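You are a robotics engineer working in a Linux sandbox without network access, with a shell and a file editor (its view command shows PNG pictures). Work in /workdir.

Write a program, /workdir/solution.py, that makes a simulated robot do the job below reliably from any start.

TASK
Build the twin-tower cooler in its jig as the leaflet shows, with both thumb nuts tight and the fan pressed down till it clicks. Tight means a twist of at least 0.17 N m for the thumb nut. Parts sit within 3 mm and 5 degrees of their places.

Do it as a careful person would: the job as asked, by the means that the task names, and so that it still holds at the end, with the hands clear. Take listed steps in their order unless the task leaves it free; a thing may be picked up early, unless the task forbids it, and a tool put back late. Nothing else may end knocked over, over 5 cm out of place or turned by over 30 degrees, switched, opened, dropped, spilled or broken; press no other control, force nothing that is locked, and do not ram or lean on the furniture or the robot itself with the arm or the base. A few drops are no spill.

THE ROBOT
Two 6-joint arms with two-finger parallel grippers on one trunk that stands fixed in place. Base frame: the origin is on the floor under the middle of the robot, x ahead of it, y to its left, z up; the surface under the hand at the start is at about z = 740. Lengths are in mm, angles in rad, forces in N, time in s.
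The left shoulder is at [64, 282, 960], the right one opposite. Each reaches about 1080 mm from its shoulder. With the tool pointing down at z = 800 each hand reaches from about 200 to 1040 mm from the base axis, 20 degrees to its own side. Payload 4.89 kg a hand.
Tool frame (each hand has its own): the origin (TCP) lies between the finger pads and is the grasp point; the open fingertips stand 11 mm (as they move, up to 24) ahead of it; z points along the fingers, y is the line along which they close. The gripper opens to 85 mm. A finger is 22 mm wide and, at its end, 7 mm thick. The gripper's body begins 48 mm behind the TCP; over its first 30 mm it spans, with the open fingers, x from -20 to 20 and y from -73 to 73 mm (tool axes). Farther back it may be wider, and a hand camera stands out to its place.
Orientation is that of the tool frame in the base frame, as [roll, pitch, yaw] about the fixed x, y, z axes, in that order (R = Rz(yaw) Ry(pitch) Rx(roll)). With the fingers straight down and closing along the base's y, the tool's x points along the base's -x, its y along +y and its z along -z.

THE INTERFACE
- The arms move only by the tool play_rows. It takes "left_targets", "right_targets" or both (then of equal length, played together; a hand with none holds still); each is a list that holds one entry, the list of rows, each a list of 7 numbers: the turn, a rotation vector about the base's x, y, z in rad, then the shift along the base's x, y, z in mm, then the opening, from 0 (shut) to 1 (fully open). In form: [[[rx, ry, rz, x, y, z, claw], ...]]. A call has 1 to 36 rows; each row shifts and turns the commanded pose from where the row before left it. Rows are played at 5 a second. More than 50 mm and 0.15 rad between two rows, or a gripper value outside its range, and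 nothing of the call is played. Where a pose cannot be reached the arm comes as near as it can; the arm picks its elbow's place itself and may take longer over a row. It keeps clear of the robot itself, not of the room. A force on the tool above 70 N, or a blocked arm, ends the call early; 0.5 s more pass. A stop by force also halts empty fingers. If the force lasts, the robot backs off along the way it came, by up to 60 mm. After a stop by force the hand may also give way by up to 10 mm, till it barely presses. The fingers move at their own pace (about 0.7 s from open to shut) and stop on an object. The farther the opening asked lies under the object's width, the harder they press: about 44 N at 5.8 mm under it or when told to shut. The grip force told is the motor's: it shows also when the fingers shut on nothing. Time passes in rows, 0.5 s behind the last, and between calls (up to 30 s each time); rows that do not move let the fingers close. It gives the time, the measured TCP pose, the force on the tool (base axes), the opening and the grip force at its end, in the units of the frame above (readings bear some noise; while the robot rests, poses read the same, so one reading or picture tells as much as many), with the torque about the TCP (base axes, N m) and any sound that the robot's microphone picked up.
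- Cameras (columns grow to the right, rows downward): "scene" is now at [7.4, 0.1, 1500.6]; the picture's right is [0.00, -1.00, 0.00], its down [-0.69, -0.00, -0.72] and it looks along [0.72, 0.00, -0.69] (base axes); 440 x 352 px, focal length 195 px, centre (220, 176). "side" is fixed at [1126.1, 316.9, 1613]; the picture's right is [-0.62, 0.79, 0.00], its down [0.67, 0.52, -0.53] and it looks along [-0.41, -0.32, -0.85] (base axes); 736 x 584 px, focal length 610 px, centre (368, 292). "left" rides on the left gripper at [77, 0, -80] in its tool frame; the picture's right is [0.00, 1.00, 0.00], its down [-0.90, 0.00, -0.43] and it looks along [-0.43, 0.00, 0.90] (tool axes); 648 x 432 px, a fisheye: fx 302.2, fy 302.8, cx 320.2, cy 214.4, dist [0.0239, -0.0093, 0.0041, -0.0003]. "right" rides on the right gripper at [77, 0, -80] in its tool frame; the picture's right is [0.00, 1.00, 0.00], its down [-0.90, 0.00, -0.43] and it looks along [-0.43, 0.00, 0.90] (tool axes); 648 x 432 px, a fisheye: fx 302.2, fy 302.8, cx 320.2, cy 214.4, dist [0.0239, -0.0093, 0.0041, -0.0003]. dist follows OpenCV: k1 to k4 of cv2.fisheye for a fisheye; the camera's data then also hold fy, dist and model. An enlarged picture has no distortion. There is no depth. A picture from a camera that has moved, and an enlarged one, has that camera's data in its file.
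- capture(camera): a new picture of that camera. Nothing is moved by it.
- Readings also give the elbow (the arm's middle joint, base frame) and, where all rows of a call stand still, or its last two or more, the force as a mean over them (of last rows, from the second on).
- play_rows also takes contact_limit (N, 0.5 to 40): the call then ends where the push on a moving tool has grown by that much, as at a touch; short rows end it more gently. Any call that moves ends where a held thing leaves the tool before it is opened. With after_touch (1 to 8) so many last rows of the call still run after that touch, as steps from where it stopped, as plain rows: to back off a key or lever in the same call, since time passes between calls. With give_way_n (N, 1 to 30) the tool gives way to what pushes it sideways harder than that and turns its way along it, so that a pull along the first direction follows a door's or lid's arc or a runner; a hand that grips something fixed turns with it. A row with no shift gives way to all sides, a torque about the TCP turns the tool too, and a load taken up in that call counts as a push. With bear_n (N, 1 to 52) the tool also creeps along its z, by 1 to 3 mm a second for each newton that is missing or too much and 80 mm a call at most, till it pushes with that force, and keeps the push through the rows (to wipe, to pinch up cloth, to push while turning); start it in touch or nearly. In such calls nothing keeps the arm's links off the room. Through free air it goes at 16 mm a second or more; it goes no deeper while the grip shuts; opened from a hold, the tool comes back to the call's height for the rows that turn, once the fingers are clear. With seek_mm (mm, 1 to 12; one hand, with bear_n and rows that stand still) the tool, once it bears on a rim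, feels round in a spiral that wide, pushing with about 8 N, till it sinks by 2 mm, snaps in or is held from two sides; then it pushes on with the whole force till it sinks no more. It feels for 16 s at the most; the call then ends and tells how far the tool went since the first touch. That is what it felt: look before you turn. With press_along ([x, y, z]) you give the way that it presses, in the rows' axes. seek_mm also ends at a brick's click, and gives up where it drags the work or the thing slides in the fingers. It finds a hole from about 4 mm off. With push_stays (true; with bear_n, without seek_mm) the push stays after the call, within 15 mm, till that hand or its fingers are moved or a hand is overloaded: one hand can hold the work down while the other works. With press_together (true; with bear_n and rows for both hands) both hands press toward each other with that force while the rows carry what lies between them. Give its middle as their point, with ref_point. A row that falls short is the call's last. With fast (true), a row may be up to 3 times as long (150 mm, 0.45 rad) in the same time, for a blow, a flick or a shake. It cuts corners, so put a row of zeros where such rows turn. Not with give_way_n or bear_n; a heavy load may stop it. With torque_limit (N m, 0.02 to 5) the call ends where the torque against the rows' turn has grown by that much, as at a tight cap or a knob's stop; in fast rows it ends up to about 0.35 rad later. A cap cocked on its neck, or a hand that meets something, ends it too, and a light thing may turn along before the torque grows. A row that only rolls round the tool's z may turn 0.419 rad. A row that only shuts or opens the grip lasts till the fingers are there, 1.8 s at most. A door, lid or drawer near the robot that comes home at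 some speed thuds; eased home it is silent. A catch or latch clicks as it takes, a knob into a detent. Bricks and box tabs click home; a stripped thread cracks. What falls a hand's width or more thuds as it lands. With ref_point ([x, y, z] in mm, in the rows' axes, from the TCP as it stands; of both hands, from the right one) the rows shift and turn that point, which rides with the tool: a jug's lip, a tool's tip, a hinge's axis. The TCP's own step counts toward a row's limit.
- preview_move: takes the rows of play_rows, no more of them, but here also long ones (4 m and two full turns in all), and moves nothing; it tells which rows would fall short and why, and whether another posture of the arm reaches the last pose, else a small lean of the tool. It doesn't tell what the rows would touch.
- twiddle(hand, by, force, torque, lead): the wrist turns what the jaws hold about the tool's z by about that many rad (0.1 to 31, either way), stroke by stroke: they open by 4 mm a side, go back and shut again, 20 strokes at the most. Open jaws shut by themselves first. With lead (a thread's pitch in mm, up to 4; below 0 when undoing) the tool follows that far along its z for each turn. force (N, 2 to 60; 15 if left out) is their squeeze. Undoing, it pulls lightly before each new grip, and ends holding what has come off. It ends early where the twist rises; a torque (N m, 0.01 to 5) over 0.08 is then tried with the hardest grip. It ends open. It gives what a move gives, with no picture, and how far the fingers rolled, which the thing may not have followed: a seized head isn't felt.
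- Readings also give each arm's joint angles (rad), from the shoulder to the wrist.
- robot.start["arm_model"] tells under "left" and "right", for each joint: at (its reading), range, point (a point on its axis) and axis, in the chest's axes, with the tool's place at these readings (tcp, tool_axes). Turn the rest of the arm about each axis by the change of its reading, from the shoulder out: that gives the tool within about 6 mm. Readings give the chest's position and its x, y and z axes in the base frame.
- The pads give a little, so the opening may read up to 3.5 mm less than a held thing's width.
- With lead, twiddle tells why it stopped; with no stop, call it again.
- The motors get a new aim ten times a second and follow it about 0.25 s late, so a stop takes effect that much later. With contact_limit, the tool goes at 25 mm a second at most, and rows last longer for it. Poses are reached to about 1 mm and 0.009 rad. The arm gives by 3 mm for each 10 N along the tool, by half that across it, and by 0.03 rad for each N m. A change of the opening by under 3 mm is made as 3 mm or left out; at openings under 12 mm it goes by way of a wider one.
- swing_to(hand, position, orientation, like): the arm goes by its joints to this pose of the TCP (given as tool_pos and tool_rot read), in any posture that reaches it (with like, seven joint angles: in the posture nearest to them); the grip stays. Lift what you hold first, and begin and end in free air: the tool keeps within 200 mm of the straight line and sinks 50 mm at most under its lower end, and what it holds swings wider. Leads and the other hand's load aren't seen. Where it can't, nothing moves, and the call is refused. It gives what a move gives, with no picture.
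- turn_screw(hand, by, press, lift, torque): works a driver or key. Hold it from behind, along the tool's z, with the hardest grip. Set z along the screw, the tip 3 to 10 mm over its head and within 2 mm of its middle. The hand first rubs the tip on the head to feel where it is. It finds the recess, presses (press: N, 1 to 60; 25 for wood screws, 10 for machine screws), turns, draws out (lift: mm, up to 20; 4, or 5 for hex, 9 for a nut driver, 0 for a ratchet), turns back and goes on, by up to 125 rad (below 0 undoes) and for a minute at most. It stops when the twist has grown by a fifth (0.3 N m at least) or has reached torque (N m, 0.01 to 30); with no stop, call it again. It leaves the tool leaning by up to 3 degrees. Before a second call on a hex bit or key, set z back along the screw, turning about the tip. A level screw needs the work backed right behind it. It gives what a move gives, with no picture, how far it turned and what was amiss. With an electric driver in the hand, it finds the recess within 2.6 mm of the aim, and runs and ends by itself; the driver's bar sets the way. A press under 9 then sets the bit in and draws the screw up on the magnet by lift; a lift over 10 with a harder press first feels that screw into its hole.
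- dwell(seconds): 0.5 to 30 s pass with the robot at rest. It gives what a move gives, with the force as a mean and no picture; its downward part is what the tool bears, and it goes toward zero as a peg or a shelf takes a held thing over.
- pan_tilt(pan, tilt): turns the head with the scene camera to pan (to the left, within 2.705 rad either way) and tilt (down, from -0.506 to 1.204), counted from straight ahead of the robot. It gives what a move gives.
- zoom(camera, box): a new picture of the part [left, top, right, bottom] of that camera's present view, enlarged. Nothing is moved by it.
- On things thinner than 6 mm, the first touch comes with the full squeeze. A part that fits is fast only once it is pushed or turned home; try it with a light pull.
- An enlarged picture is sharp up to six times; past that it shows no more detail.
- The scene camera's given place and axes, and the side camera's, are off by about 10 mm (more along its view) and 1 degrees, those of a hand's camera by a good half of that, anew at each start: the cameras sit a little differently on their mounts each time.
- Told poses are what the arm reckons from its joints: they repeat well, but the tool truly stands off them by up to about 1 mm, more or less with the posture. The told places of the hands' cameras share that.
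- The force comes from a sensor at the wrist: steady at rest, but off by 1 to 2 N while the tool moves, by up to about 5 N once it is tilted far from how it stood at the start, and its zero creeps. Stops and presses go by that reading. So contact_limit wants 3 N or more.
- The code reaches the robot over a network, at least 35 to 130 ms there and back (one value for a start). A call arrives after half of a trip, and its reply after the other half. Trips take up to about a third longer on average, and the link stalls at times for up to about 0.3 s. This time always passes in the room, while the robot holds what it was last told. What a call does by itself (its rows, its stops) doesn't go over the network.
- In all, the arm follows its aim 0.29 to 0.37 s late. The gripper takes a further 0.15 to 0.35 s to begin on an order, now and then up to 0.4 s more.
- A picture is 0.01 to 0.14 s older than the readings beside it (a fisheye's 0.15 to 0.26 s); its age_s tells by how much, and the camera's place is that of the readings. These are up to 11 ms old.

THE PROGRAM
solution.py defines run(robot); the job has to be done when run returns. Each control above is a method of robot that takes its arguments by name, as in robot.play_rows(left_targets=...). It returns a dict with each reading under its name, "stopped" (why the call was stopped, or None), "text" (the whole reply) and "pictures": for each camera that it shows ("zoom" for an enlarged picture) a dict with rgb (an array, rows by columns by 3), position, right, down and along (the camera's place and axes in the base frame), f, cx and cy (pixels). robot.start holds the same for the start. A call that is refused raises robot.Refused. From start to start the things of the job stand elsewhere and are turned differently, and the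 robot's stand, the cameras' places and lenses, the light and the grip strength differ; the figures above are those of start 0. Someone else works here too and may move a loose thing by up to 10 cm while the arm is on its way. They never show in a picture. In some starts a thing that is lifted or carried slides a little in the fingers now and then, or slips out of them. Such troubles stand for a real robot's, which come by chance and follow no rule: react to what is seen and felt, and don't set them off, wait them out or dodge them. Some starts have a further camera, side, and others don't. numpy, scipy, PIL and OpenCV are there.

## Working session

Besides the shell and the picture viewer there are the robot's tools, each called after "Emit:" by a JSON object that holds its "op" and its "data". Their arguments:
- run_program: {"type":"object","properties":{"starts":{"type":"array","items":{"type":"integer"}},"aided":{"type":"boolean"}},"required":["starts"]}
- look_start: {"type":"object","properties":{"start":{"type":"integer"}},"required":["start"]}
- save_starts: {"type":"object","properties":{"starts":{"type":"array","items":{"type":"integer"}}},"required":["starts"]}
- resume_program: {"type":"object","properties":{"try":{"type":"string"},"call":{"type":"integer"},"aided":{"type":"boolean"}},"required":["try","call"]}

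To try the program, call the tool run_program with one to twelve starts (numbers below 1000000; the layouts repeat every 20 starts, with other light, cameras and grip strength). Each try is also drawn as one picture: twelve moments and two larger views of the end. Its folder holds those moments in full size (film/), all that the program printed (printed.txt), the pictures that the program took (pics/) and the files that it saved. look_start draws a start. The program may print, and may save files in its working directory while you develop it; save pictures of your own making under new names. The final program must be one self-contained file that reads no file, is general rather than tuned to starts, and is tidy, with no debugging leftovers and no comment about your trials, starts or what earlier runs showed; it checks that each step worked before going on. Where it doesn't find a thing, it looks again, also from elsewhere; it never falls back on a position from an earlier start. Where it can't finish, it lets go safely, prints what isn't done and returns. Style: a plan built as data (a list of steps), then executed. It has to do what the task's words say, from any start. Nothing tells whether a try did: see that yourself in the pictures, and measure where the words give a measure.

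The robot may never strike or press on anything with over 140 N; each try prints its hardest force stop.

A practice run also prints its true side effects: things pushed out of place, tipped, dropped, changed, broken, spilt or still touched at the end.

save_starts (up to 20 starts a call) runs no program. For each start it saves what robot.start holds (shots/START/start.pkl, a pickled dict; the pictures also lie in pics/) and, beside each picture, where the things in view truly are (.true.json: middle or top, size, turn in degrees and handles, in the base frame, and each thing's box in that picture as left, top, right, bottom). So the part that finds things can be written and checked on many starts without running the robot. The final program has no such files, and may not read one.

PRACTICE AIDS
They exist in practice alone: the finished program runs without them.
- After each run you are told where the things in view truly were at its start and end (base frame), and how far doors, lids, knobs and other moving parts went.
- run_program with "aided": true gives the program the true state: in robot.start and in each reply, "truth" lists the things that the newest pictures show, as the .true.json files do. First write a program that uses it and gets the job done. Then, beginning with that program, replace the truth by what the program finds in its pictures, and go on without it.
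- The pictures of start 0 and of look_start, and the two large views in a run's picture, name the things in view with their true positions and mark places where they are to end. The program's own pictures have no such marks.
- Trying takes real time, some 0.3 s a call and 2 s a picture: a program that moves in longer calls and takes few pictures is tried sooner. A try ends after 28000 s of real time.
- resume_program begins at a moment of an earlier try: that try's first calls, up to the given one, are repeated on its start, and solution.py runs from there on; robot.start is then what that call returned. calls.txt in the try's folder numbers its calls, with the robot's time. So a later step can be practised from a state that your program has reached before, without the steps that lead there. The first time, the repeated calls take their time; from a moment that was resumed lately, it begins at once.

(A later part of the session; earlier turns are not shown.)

Emit:
{"op": "run_program", "data": {"starts": [433,438,439,440,441,442,443,444,445,446]}}

```text
start 433: the program ran to its end; ended at 1053 s after 374 calls; force stops 0; side effects: none; picture: runs/027_start433/film.png
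truly, at the start (base frame, mm): grooved base middle [518.0, -205.0, 754.0], turned -157.0 degrees; clamp block middle [518.0, 16.0, 750.0], turned -31.0 degrees; u-shaped heat pipe middle [688.0, 166.0, 801.0], turned -64.0 degrees; u-shaped heat pipe middle [747.0, 195.0, 801.0], turned -64.0 degrees; fin pack middle [624.0, -195.0, 755.0], turned 175.0 degrees; fin pack middle [686.0, -362.0, 755.0], turned -130.0 degrees; fin pack middle [535.0, -332.0, 755.0], turned 121.0 degrees; fin pack middle [768.0, -198.0, 755.0], turned -46.0 degrees; tower cover middle [575.0, -86.0, 747.0], turned 63.0 degrees; tower cover middle [791.0, -315.0, 747.0], turned -179.0 degrees; thumb nut middle [514.0, -450.0, 751.0], turned -158.0 degrees; thumb nut middle [632.0, -293.0, 751.0], turned 20.0 degrees; tower fan middle [762.0, -46.0, 767.0], turned -2.0 degrees; fan rest middle [560.0, 165.0, 753.0], turned -90.0 degrees; pipe holder middle [728.0, 185.0, 760.0], turned -64.0 degrees
truly, at the end (base frame, mm): grooved base middle [680.0, -50.0, 764.0], turned -89.0 degrees; clamp block middle [680.0, -50.0, 770.0], turned -90.0 degrees; u-shaped heat pipe middle [691.0, -50.0, 809.0], turned -90.0 degrees; u-shaped heat pipe middle [669.0, -50.0, 809.0], turned -90.0 degrees; fin pack middle [681.0, -4.0, 809.0], turned 90.0 degrees; fin pack middle [680.0, -4.0, 839.0], turned -90.0 degrees; fin pack middle [681.0, -96.0, 839.0], turned 90.0 degrees; fin pack middle [680.0, -96.0, 809.0], turned -90.0 degrees; tower cover middle [680.0, -4.0, 861.0], turned 90.0 degrees; tower cover middle [679.0, -96.0, 861.0], turned -90.0 degrees; thumb nut middle [713.0, -50.0, 781.0], turned -81.0 degrees; thumb nut middle [647.0, -50.0, 781.0], turned 95.0 degrees; tower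 fan middle [680.0, -50.0, 823.0], turned -90.0 degrees
Setback: the fan is not where it was
The cooler is built.

start 438: the program ran to its end; ended at 1038 s after 384 calls; force stops 0; side effects: none; picture: runs/027_start438/film.png
truly, at the start (base frame, mm): grooved base middle [650.0, 210.0, 754.0], turned -88.0 degrees; clamp block middle [532.0, 107.0, 750.0], turned -6.0 degrees; u-shaped heat pipe middle [694.0, 311.0, 801.0], turned -88.0 degrees; u-shaped heat pipe middle [760.0, 314.0, 801.0], turned -88.0 degrees; fin pack middle [769.0, -87.0, 755.0], turned -64.0 degrees; fin pack middle [852.0, 66.0, 755.0], turned 4.0 degrees; fin pack middle [835.0, 172.0, 755.0], turned -127.0 degrees; fin pack middle [921.0, -242.0, 755.0], turned 62.0 degrees; tower cover middle [673.0, -54.0, 747.0], turned -57.0 degrees; tower cover middle [725.0, -220.0, 747.0], turned 121.0 degrees; thumb nut middle [594.0, 71.0, 751.0], turned -123.0 degrees; thumb nut middle [639.0, -157.0, 751.0], turned -19.0 degrees; tower fan middle [548.0, 399.0, 761.0], turned 82.0 degrees; fan rest middle [575.0, 324.0, 753.0], turned -92.0 degrees; pipe holder middle [739.0, 313.0, 760.0], turned -88.0 degrees
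truly, at the end (base frame, mm): grooved base middle [730.0, 100.0, 764.0], turned -89.0 degrees; clamp block middle [730.0, 99.0, 770.0], turned -90.0 degrees; u-shaped heat pipe middle [719.0, 100.0, 809.0], turned -90.0 degrees; u-shaped heat pipe middle [741.0, 100.0, 809.0], turned -90.0 degrees; fin pack middle [730.0, 53.0, 809.0], turned -90.0 degrees; fin pack middle [730.0, 146.0, 809.0], turned 90.0 degrees; fin pack middle [730.0, 145.0, 839.0], turned -90.0 degrees; fin pack middle [730.0, 53.0, 839.0], turned 90.0 degrees; tower cover middle [730.0, 145.0, 861.0], turned -90.0 degrees; tower cover middle [730.0, 53.0, 861.0], turned 90.0 degrees; thumb nut middle [697.0, 99.0, 781.0], turned -44.0 degrees; thumb nut middle [763.0, 100.0, 781.0], turned 52.0 degrees; tower fan middle [730.0, 99.0, 823.0], turned -90.0 degrees; fan rest middle [575.0, 324.0, 753.0], turned -92.0 degrees
Setback: the fin pack is not where it was
The cooler is built.

start 439: the program ran to its end; ended at 892 s after 334 calls; force stops 0; side effects: none; picture: runs/027_start439/film.png
truly, at the start (base frame, mm): grooved base middle [558.0, 263.0, 754.0], turned 27.0 degrees; clamp block middle [473.0, 210.0, 750.0], turned 163.0 degrees; u-shaped heat pipe middle [653.0, 415.0, 801.0], turned -103.0 degrees; u-shaped heat pipe middle [717.0, 400.0, 801.0], turned -103.0 degrees; fin pack middle [644.0, -3.0, 755.0], turned 102.0 degrees; fin pack middle [606.0, -168.0, 755.0], turned -48.0 degrees; fin pack middle [479.0, -146.0, 755.0], turned -82.0 degrees; fin pack middle [865.0, -195.0, 755.0], turned 131.0 degrees; tower cover middle [748.0, -70.0, 747.0], turned 46.0 degrees; tower cover middle [617.0, -298.0, 747.0], turned -6.0 degrees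; thumb nut middle [656.0, 293.0, 751.0], turned 39.0 degrees; thumb nut middle [526.0, -55.0, 751.0], turned -25.0 degrees; tower fan middle [485.0, 86.0, 759.0], turned 175.0 degrees; fan rest middle [560.0, 365.0, 753.0], turned -90.0 degrees; pipe holder middle [696.0, 405.0, 760.0], turned -103.0 degrees
truly, at the end (base frame, mm): grooved base middle [680.0, 150.0, 764.0], turned 91.0 degrees; clamp block middle [680.0, 150.0, 770.0], turned 90.0 degrees; u-shaped heat pipe middle [669.0, 150.0, 809.0], turned -90.0 degrees; u-shaped heat pipe middle [691.0, 150.0, 809.0], turned -90.0 degrees; fin pack middle [680.0, 196.0, 809.0], turned 90.0 degrees; fin pack middle [681.0, 104.0, 809.0], turned -90.0 degrees; fin pack middle [680.0, 196.0, 839.0], turned -90.0 degrees; fin pack middle [681.0, 104.0, 839.0], turned 90.0 degrees; tower cover middle [680.0, 196.0, 861.0], turned 90.0 degrees; tower cover middle [680.0, 104.0, 861.0], turned -89.0 degrees; thumb nut middle [647.0, 150.0, 781.0], turned 125.0 degrees; thumb nut middle [713.0, 150.0, 781.0], turned 45.0 degrees; tower fan middle [680.0, 150.0, 823.0], turned -90.0 degrees; fan rest middle [560.0, 365.0, 753.0], turned -90.0 degrees
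The cooler is built.

start 440: the program ran to its end; ended at 1046 s after 384 calls; force stops 0; side effects: none; picture: runs/027_start440/film.png
truly, at the start (base frame, mm): grooved base middle [645.0, -44.0, 754.0], turned -91.0 degrees; clamp block middle [654.0, 48.0, 750.0], turned 82.0 degrees; u-shaped heat pipe middle [858.0, 272.0, 801.0], turned -90.0 degrees; u-shaped heat pipe middle [924.0, 272.0, 801.0], turned -90.0 degrees; fin pack middle [652.0, -182.0, 755.0], turned -87.0 degrees; fin pack middle [965.0, -12.0, 755.0], turned -100.0 degrees; fin pack middle [866.0, -122.0, 755.0], turned 8.0 degrees; fin pack middle [987.0, -231.0, 755.0], turned -96.0 degrees; tower cover middle [857.0, -346.0, 747.0], turned 26.0 degrees; tower cover middle [776.0, -223.0, 747.0], turned 98.0 degrees; thumb nut middle [642.0, -363.0, 751.0], turned 132.0 degrees; thumb nut middle [640.0, -260.0, 751.0], turned 11.0 degrees; tower fan middle [754.0, 160.0, 775.0], turned -24.0 degrees; fan rest middle [716.0, 168.0, 753.0], turned -59.0 degrees
truly, at the end (base frame, mm): grooved base middle [830.0, 50.0, 764.0], turned -89.0 degrees; clamp block middle [829.0, 50.0, 770.0], turned 90.0 degrees; u-shaped heat pipe middle [841.0, 50.0, 809.0], turned -90.0 degrees; u-shaped heat pipe middle [819.0, 50.0, 809.0], turned -90.0 degrees; fin pack middle [830.0, 96.0, 839.0], turned -90.0 degrees; fin pack middle [830.0, 96.0, 809.0], turned -90.0 degrees; fin pack middle [830.0, 4.0, 809.0], turned 90.0 degrees; fin pack middle [830.0, 4.0, 839.0], turned -90.0 degrees; tower cover middle [830.0, 4.0, 861.0], turned 90.0 degrees; tower cover middle [830.0, 96.0, 861.0], turned 90.0 degrees; thumb nut middle [863.0, 50.0, 781.0], turned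 -152.0 degrees; thumb nut middle [797.0, 49.0, 781.0], turned 90.0 degrees; tower fan middle [829.0, 50.0, 823.0], turned 90.0 degrees
The cooler is built.

start 441: the program ran to its end; ended at 1234 s after 447 calls; force stops 0; side effects: none; picture: runs/027_start441/film.png
truly, at the start (base frame, mm): grooved base middle [486.0, 369.0, 754.0], turned 1.0 degrees; clamp block middle [532.0, 116.0, 750.0], turned -83.0 degrees; u-shaped heat pipe middle [650.0, 421.0, 801.0], turned -98.0 degrees; u-shaped heat pipe middle [715.0, 412.0, 801.0], turned -98.0 degrees; fin pack middle [854.0, -143.0, 755.0], turned -143.0 degrees; fin pack middle [515.0, 3.0, 755.0], turned -108.0 degrees; fin pack middle [733.0, -87.0, 755.0], turned 113.0 degrees; fin pack middle [740.0, -173.0, 755.0], turned -88.0 degrees; tower cover middle [650.0, -225.0, 747.0], turned -129.0 degrees; tower cover middle [527.0, -142.0, 747.0], turned -32.0 degrees; thumb nut middle [610.0, -57.0, 751.0], turned 179.0 degrees; thumb nut middle [498.0, 221.0, 751.0], turned 42.0 degrees; tower fan middle [762.0, 119.0, 766.0], turned -16.0 degrees; fan rest middle [560.0, 365.0, 753.0], turned -90.0 degrees; pipe holder middle [694.0, 415.0, 760.0], turned -98.0 degrees
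truly, at the end (base frame, mm): grooved base middle [680.0, 150.0, 764.0], turned 91.0 degrees; clamp block middle [680.0, 150.0, 770.0], turned -89.0 degrees; u-shaped heat pipe middle [669.0, 150.0, 809.0], turned -90.0 degrees; u-shaped heat pipe middle [691.0, 150.0, 809.0], turned -90.0 degrees; fin pack middle [681.0, 103.0, 839.0], turned -90.0 degrees; fin pack middle [680.0, 195.0, 809.0], turned -90.0 degrees; fin pack middle [680.0, 103.0, 809.0], turned 90.0 degrees; fin pack middle [680.0, 196.0, 839.0], turned -90.0 degrees; tower cover middle [680.0, 103.0, 861.0], turned -90.0 degrees; tower cover middle [680.0, 195.0, 861.0], turned -90.0 degrees; thumb nut middle [713.0, 150.0, 781.0], turned -106.0 degrees; thumb nut middle [647.0, 150.0, 781.0], turned 116.0 degrees; tower fan middle [680.0, 150.0, 823.0], turned -90.0 degrees; fan rest middle [560.0, 365.0, 753.0], turned -90.0 degrees
Setback: the fingers missed the clamp block
Setback: a part slipped out of the left hand
The cooler is built.

start 442: the program ran to its end; ended at 1128 s after 415 calls; force stops 0; side effects: none; picture: runs/027_start442/film.png
truly, at the start (base frame, mm): grooved base middle [534.0, 60.0, 754.0], turned 79.0 degrees; clamp block middle [530.0, 204.0, 750.0], turned 115.0 degrees; u-shaped heat pipe middle [675.0, 387.0, 801.0], turned -87.0 degrees; u-shaped heat pipe middle [741.0, 391.0, 801.0], turned -87.0 degrees; fin pack middle [751.0, -113.0, 755.0], turned -42.0 degrees; fin pack middle [696.0, 7.0, 755.0], turned -59.0 degrees; fin pack middle [654.0, -280.0, 755.0], turned 173.0 degrees; fin pack middle [576.0, -195.0, 755.0], turned -21.0 degrees; tower cover middle [583.0, -33.0, 747.0], turned 54.0 degrees; tower cover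 middle [495.0, -163.0, 747.0], turned -178.0 degrees; thumb nut middle [505.0, -2.0, 751.0], turned 14.0 degrees; thumb nut middle [770.0, 270.0, 751.0], turned 168.0 degrees; tower fan middle [574.0, 362.0, 775.0], turned 12.0 degrees; fan rest middle [540.0, 359.0, 753.0], turned -54.0 degrees; pipe holder middle [719.0, 389.0, 760.0], turned -87.0 degrees; fin carton middle [1015.0, -350.0, 795.0], turned -85.0 degrees
truly, at the end (base frame, mm): grooved base middle [680.0, 150.0, 764.0], turned 90.0 degrees; clamp block middle [680.0, 150.0, 770.0], turned 91.0 degrees; u-shaped heat pipe middle [691.0, 150.0, 809.0], turned -90.0 degrees; u-shaped heat pipe middle [669.0, 150.0, 809.0], turned -90.0 degrees; fin pack middle [680.0, 104.0, 809.0], turned -90.0 degrees; fin pack middle [680.0, 196.0, 809.0], turned -90.0 degrees; fin pack middle [680.0, 104.0, 839.0], turned 90.0 degrees; fin pack middle [681.0, 196.0, 839.0], turned -90.0 degrees; tower cover middle [680.0, 196.0, 861.0], turned 89.0 degrees; tower cover middle [680.0, 104.0, 861.0], turned -90.0 degrees; thumb nut middle [713.0, 150.0, 781.0], turned 88.0 degrees; thumb nut middle [647.0, 149.0, 781.0], turned -116.0 degrees; tower fan middle [680.0, 150.0, 823.0], turned -90.0 degrees; fan rest middle [540.0, 359.0, 753.0], turned -54.0 degrees
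Setback: a part slipped out of the left hand
Setback: a part slipped out of the left hand
The cooler is built.

start 443: the program ran to its end; ended at 1236 s after 447 calls; force stops 0; side effects: none; picture: runs/027_start443/film.png
truly, at the start (base frame, mm): grooved base middle [645.0, 172.0, 754.0], turned -62.0 degrees; clamp block middle [647.0, 32.0, 750.0], turned -133.0 degrees; u-shaped heat pipe middle [765.0, 325.0, 801.0], turned -54.0 degrees; u-shaped heat pipe middle [818.0, 364.0, 801.0], turned -54.0 degrees; fin pack middle [756.0, -48.0, 755.0], turned -3.0 degrees; fin pack middle [783.0, -282.0, 755.0], turned 37.0 degrees; fin pack middle [872.0, -15.0, 755.0], turned 38.0 degrees; fin pack middle [865.0, -160.0, 755.0], turned -7.0 degrees; tower cover middle [621.0, -96.0, 747.0], turned 99.0 degrees; tower cover middle [706.0, -304.0, 747.0], turned -1.0 degrees; thumb nut middle [588.0, 295.0, 751.0], turned -156.0 degrees; thumb nut middle [679.0, 106.0, 751.0], turned -177.0 degrees; tower fan middle [914.0, 72.0, 759.0], turned 52.0 degrees; fan rest middle [660.0, 315.0, 753.0], turned -90.0 degrees; pipe holder middle [801.0, 351.0, 760.0], turned -54.0 degrees
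truly, at the end (base frame, mm): grooved base middle [780.0, 100.0, 764.0], turned -89.0 degrees; clamp block middle [780.0, 99.0, 770.0], turned -89.0 degrees; u-shaped heat pipe middle [791.0, 100.0, 809.0], turned -90.0 degrees; u-shaped heat pipe middle [769.0, 100.0, 809.0], turned -90.0 degrees; fin pack middle [780.0, 54.0, 809.0], turned -90.0 degrees; fin pack middle [780.0, 53.0, 839.0], turned 90.0 degrees; fin pack middle [780.0, 146.0, 809.0], turned 90.0 degrees; fin pack middle [780.0, 146.0, 839.0], turned -90.0 degrees; tower cover middle [780.0, 146.0, 861.0], turned 90.0 degrees; tower cover middle [779.0, 53.0, 861.0], turned 90.0 degrees; thumb nut middle [813.0, 100.0, 781.0], turned -83.0 degrees; thumb nut middle [747.0, 99.0, 781.0], turned -107.0 degrees; tower fan middle [780.0, 99.0, 823.0], turned 90.0 degrees
Setback: a part slipped out of the left hand
Setback: the fan does not sit right in the fingers
The cooler is built.

start 444: the program ran to its end; ended at 967 s after 350 calls; force stops 0; side effects: none; picture: runs/027_start444/film.png
truly, at the start (base frame, mm): grooved base middle [661.0, -59.0, 754.0], turned 37.0 degrees; clamp block middle [684.0, 52.0, 750.0], turned -86.0 degrees; u-shaped heat pipe middle [805.0, 230.0, 801.0], turned -85.0 degrees; u-shaped heat pipe middle [871.0, 236.0, 801.0], turned -85.0 degrees; fin pack middle [932.0, -115.0, 755.0], turned 180.0 degrees; fin pack middle [994.0, -253.0, 755.0], turned 148.0 degrees; fin pack middle [804.0, -165.0, 755.0], turned 135.0 degrees; fin pack middle [643.0, -183.0, 755.0], turned -178.0 degrees; tower cover middle [765.0, -437.0, 747.0], turned -151.0 degrees; tower cover middle [769.0, -320.0, 747.0], turned 89.0 degrees; thumb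 nut middle [976.0, -26.0, 751.0], turned -151.0 degrees; thumb nut middle [923.0, -43.0, 751.0], turned 107.0 degrees; tower fan middle [650.0, 175.0, 769.0], turned -100.0 degrees; fan rest middle [676.0, 230.0, 753.0], turned -100.0 degrees; pipe holder middle [849.0, 234.0, 760.0], turned -85.0 degrees
truly, at the end (base frame, mm): grooved base middle [830.0, 0.0, 764.0], turned 91.0 degrees; clamp block middle [830.0, -1.0, 770.0], turned -89.0 degrees; u-shaped heat pipe middle [840.0, 0.0, 809.0], turned -90.0 degrees; u-shaped heat pipe middle [818.0, 0.0, 809.0], turned -90.0 degrees; fin pack middle [830.0, 46.0, 809.0], turned 90.0 degrees; fin pack middle [829.0, -46.0, 839.0], turned 90.0 degrees; fin pack middle [830.0, -46.0, 809.0], turned 90.0 degrees; fin pack middle [830.0, 46.0, 839.0], turned -90.0 degrees; tower cover middle [829.0, -46.0, 861.0], turned -90.0 degrees; tower cover middle [829.0, 46.0, 861.0], turned 90.0 degrees; thumb nut middle [863.0, 0.0, 781.0], turned -73.0 degrees; thumb nut middle [797.0, -1.0, 781.0], turned 124.0 degrees; tower fan middle [830.0, -1.0, 823.0], turned 90.0 degrees
The cooler is built.

start 445: the program ran to its end; ended at 912 s after 332 calls; force stops 0; side effects: none; picture: runs/027_start445/film.png
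truly, at the start (base frame, mm): grooved base middle [656.0, 138.0, 754.0], turned -18.0 degrees; clamp block middle [585.0, 115.0, 750.0], turned 179.0 degrees; u-shaped heat pipe middle [773.0, 355.0, 801.0], turned -97.0 degrees; u-shaped heat pipe middle [839.0, 347.0, 801.0], turned -97.0 degrees; fin pack middle [750.0, -10.0, 755.0], turned -71.0 degrees; fin pack middle [939.0, -131.0, 755.0], turned 83.0 degrees; fin pack middle [741.0, -101.0, 755.0], turned -154.0 degrees; fin pack middle [851.0, -140.0, 755.0], turned 51.0 degrees; tower cover middle [697.0, -187.0, 747.0], turned 5.0 degrees; tower cover middle [613.0, -32.0, 747.0], turned -31.0 degrees; thumb nut middle [854.0, 39.0, 751.0], turned 20.0 degrees; thumb nut middle [873.0, 242.0, 751.0], turned 43.0 degrees; tower fan middle [618.0, 417.0, 759.0], turned 33.0 degrees; fan rest middle [644.0, 350.0, 753.0], turned -65.0 degrees; pipe holder middle [817.0, 349.0, 760.0], turned -97.0 degrees
truly, at the end (base frame, mm): grooved base middle [780.0, 150.0, 764.0], turned -89.0 degrees; clamp block middle [780.0, 150.0, 770.0], turned -90.0 degrees; u-shaped heat pipe middle [769.0, 150.0, 809.0], turned -90.0 degrees; u-shaped heat pipe middle [791.0, 150.0, 809.0], turned -90.0 degrees; fin pack middle [780.0, 196.0, 809.0], turned -90.0 degrees; fin pack middle [780.0, 103.0, 839.0], turned 90.0 degrees; fin pack middle [781.0, 103.0, 809.0], turned -90.0 degrees; fin pack middle [780.0, 195.0, 839.0], turned 90.0 degrees; tower cover middle [780.0, 103.0, 861.0], turned 90.0 degrees; tower cover middle [780.0, 196.0, 861.0], turned -90.0 degrees; thumb nut middle [747.0, 150.0, 781.0], turned 96.0 degrees; thumb nut middle [813.0, 150.0, 781.0], turned 156.0 degrees; tower fan middle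 [780.0, 150.0, 823.0], turned 90.0 degrees
The cooler is built.

start 446: the program ran to its end; ended at 937 s after 340 calls; force stops 0; side effects: none; picture: runs/027_start446/film.png
truly, at the start (base frame, mm): grooved base middle [637.0, 84.0, 754.0], turned -81.0 degrees; clamp block middle [570.0, -99.0, 750.0], turned 127.0 degrees; u-shaped heat pipe middle [791.0, 259.0, 801.0], turned -87.0 degrees; u-shaped heat pipe middle [857.0, 262.0, 801.0], turned -87.0 degrees; fin pack middle [794.0, -169.0, 755.0], turned 127.0 degrees; fin pack middle [665.0, -289.0, 755.0], turned -123.0 degrees; fin pack middle [685.0, -139.0, 755.0], turned 27.0 degrees; fin pack middle [862.0, -343.0, 755.0], turned 145.0 degrees; tower cover middle [624.0, -6.0, 747.0], turned -122.0 degrees; tower cover middle [576.0, -202.0, 747.0], turned -59.0 degrees; thumb nut middle [869.0, -91.0, 751.0], turned -149.0 degrees; thumb nut middle [587.0, -381.0, 751.0], turned -100.0 degrees; tower fan middle [708.0, 159.0, 768.0], turned -92.0 degrees; fan rest middle [673.0, 218.0, 753.0], turned -92.0 degrees; pipe holder middle [836.0, 261.0, 760.0], turned -87.0 degrees
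truly, at the end (base frame, mm): grooved base middle [780.0, 0.0, 764.0], turned -90.0 degrees; clamp block middle [780.0, -1.0, 770.0], turned 90.0 degrees; u-shaped heat pipe middle [792.0, 0.0, 809.0], turned -90.0 degrees; u-shaped heat pipe middle [769.0, 0.0, 809.0], turned -90.0 degrees; fin pack middle [781.0, -46.0, 809.0], turned 90.0 degrees; fin pack middle [781.0, 46.0, 839.0], turned -90.0 degrees; fin pack middle [781.0, 45.0, 809.0], turned 90.0 degrees; fin pack middle [781.0, -46.0, 839.0], turned 90.0 degrees; tower cover middle [780.0, 46.0, 861.0], turned -90.0 degrees; tower cover middle [780.0, -46.0, 861.0], turned -90.0 degrees; thumb nut middle [747.0, 0.0, 781.0], turned -78.0 degrees; thumb nut middle [813.0, 0.0, 781.0], turned -22.0 degrees; tower fan middle [780.0, -1.0, 823.0], turned -90.0 degrees
The cooler is built.
```

```bash
cd /workdir && cat dev/t43.py; for r in 441 433 443; do echo $r; awk '{t=$2; if (NR>1 && t-p>22) print "  gap before call",$1,$4,"at",t; p=t}' runs/027_start$r/calls.txt; done
```

```text
import glob,cv2,numpy as np,sys
ims=[]
for a in sys.argv[1:]:
    run,call=a.split(':'); calls=[l.split() for l in open(f'/workdir/runs/{run}/calls.txt')]
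    z=[int(c[0]) for c in calls if c[3]=='zoom']; F=sorted(glob.glob(f'/workdir/runs/{run}/pics/*_zoom.png'))
    im=cv2.resize(cv2.imread(F[z.index(int(call))]),(375,375)); cv2.putText(im,a[9:],(5,22),0,0.7,(0,255,255),2); ims.append(im)
while len(ims)%4: ims.append(ims[0]*0)
cv2.imwrite('/workdir/m.png',np.vstack([np.hstack(ims[i:i+4]) for i in range(0,len(ims),4)]))
441
  gap before call 34 play_rows at 92.8
  gap before call 131 play_rows at 299.6
  gap before call 138 play_rows at 341.8
  gap before call 289 play_rows at 879.8
  gap before call 295 play_rows at 920.9
433
  gap before call 34 play_rows at 101.2
  gap before call 64 play_rows at 178.6
  gap before call 70 play_rows at 220.9
443
  gap before call 34 play_rows at 93.7
  gap before call 360 play_rows at 979.8
  gap before call 367 play_rows at 1021.5
  gap before call 407 play_rows at 1126.6
  gap before call 414 play_rows at 1166.4
```

View /workdir/runs/027_start433/film.png

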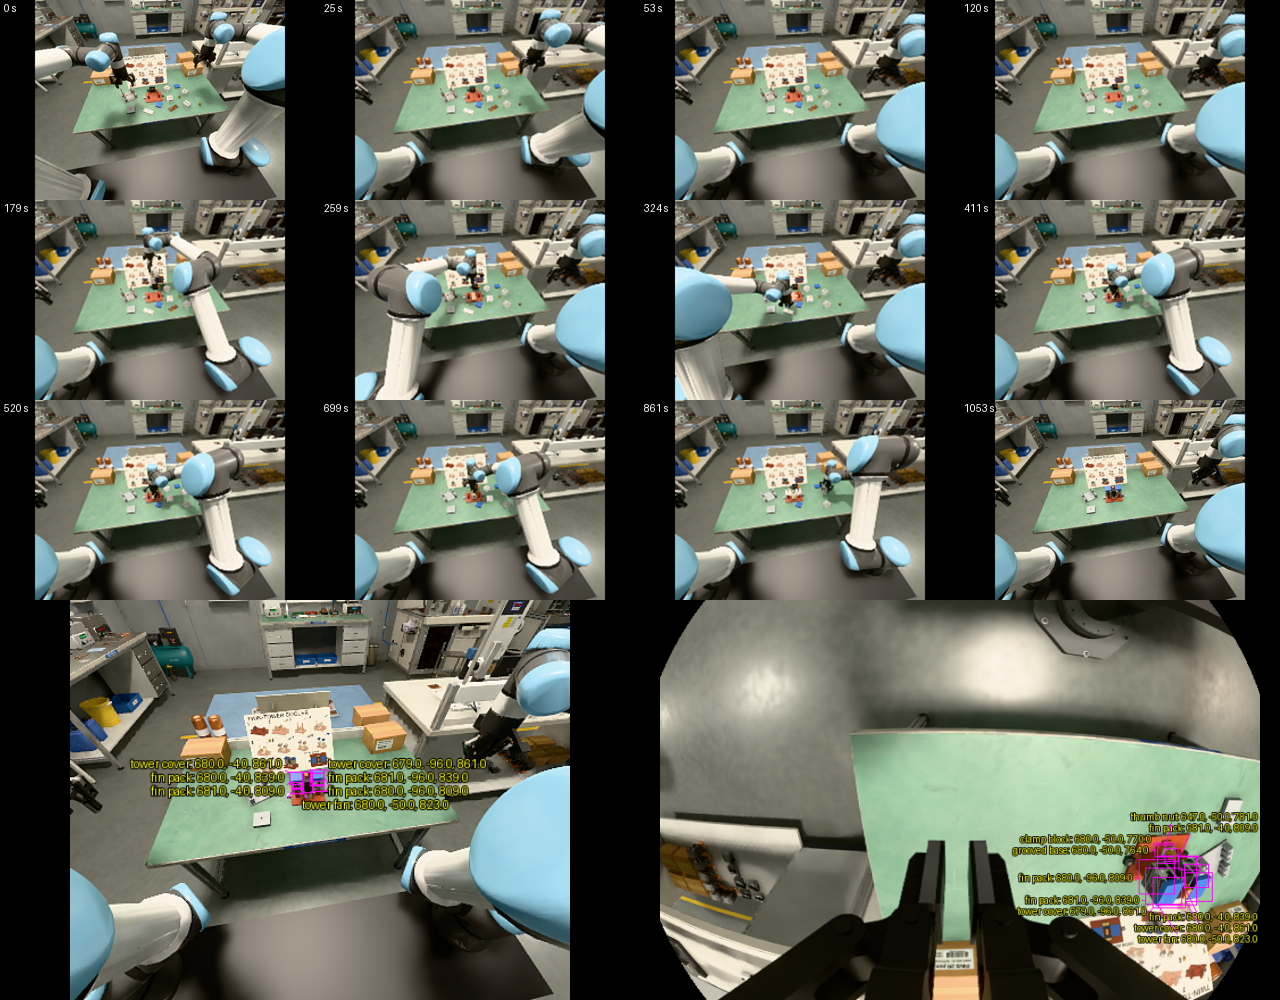

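```bash
cd /workdir && sed -n '100,121p' runs/027_start441/calls.txt | tr '\n' ';'; echo; sed -n '34,52p' runs/027_start433/calls.txt | tr '\n' ';'; echo; sed -n '367,396p' runs/027_start443/calls.txt | tr '\n' ';'
```

```text
100 217.5 s play_rows;101 217.8 s zoom;102 223.8 s play_rows;103 223.9 s zoom;104 225.7 s play_rows;105 228.4 s play_rows;106 229.8 s play_rows;107 230.9 s play_rows;108 232.3 s play_rows;109 233.4 s play_rows;110 236.0 s play_rows;111 237.0 s play_rows;112 239.6 s play_rows;113 240.7 s play_rows;114 244.7 s play_rows;115 244.7 s zoom;116 248.1 s play_rows;117 248.2 s zoom;118 251.4 s play_rows;119 251.5 s zoom;120 254.9 s play_rows;121 255.0 s zoom;
34 101.2 s play_rows;35 102.1 s play_rows;36 103.2 s play_rows;37 104.4 s play_rows;38 109.7 s play_rows;39 109.8 s zoom;40 110.9 s play_rows;41 112.0 s play_rows;42 114.3 s play_rows;43 119.7 s play_rows;44 122.2 s play_rows;45 122.3 s zoom;46 125.7 s play_rows;47 125.7 s zoom;48 128.9 s play_rows;49 128.9 s zoom;50 132.3 s play_rows;51 132.4 s zoom;52 136.3 s play_rows;
367 1021.5 s play_rows;368 1023.3 s play_rows;369 1024.5 s play_rows;370 1030.0 s play_rows;371 1030.1 s zoom;372 1031.8 s play_rows;373 1034.6 s play_rows;374 1036.6 s play_rows;375 1037.7 s play_rows;376 1039.7 s play_rows;377 1047.2 s play_rows;378 1047.3 s zoom;379 1054.6 s play_rows;380 1059.2 s play_rows;381 1060.6 s play_rows;382 1061.7 s play_rows;383 1063.7 s play_rows;384 1064.6 s play_rows;385 1065.7 s play_rows;386 1068.1 s play_rows;387 1069.0 s play_rows;388 1070.8 s play_rows;389 1071.9 s play_rows;390 1075.9 s play_rows;391 1075.9 s zoom;392 1079.3 s play_rows;393 1079.4 s zoom;394 1082.6 s play_rows;395 1082.7 s zoom;396 1086.0 s play_rows;
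```

```bash
cd /workdir && python dev/t43.py 027_start441:103 027_start441:121 027_start433:39 027_start443:371 027_start443:378 027_start443:$(awk '$4=="zoom" && $1>414 {print $1}' runs/027_start443/calls.txt | sed -n 1p) 027_start443:$(awk '$4=="zoom" && $1>414 {print $1}' runs/027_start443/calls.txt | sed -n 2p) 027_start441:$(awk '$4=="zoom" && $1>138 {print $1}' runs/027_start441/calls.txt | sed -n 1p)
```

```text
(no output)
```

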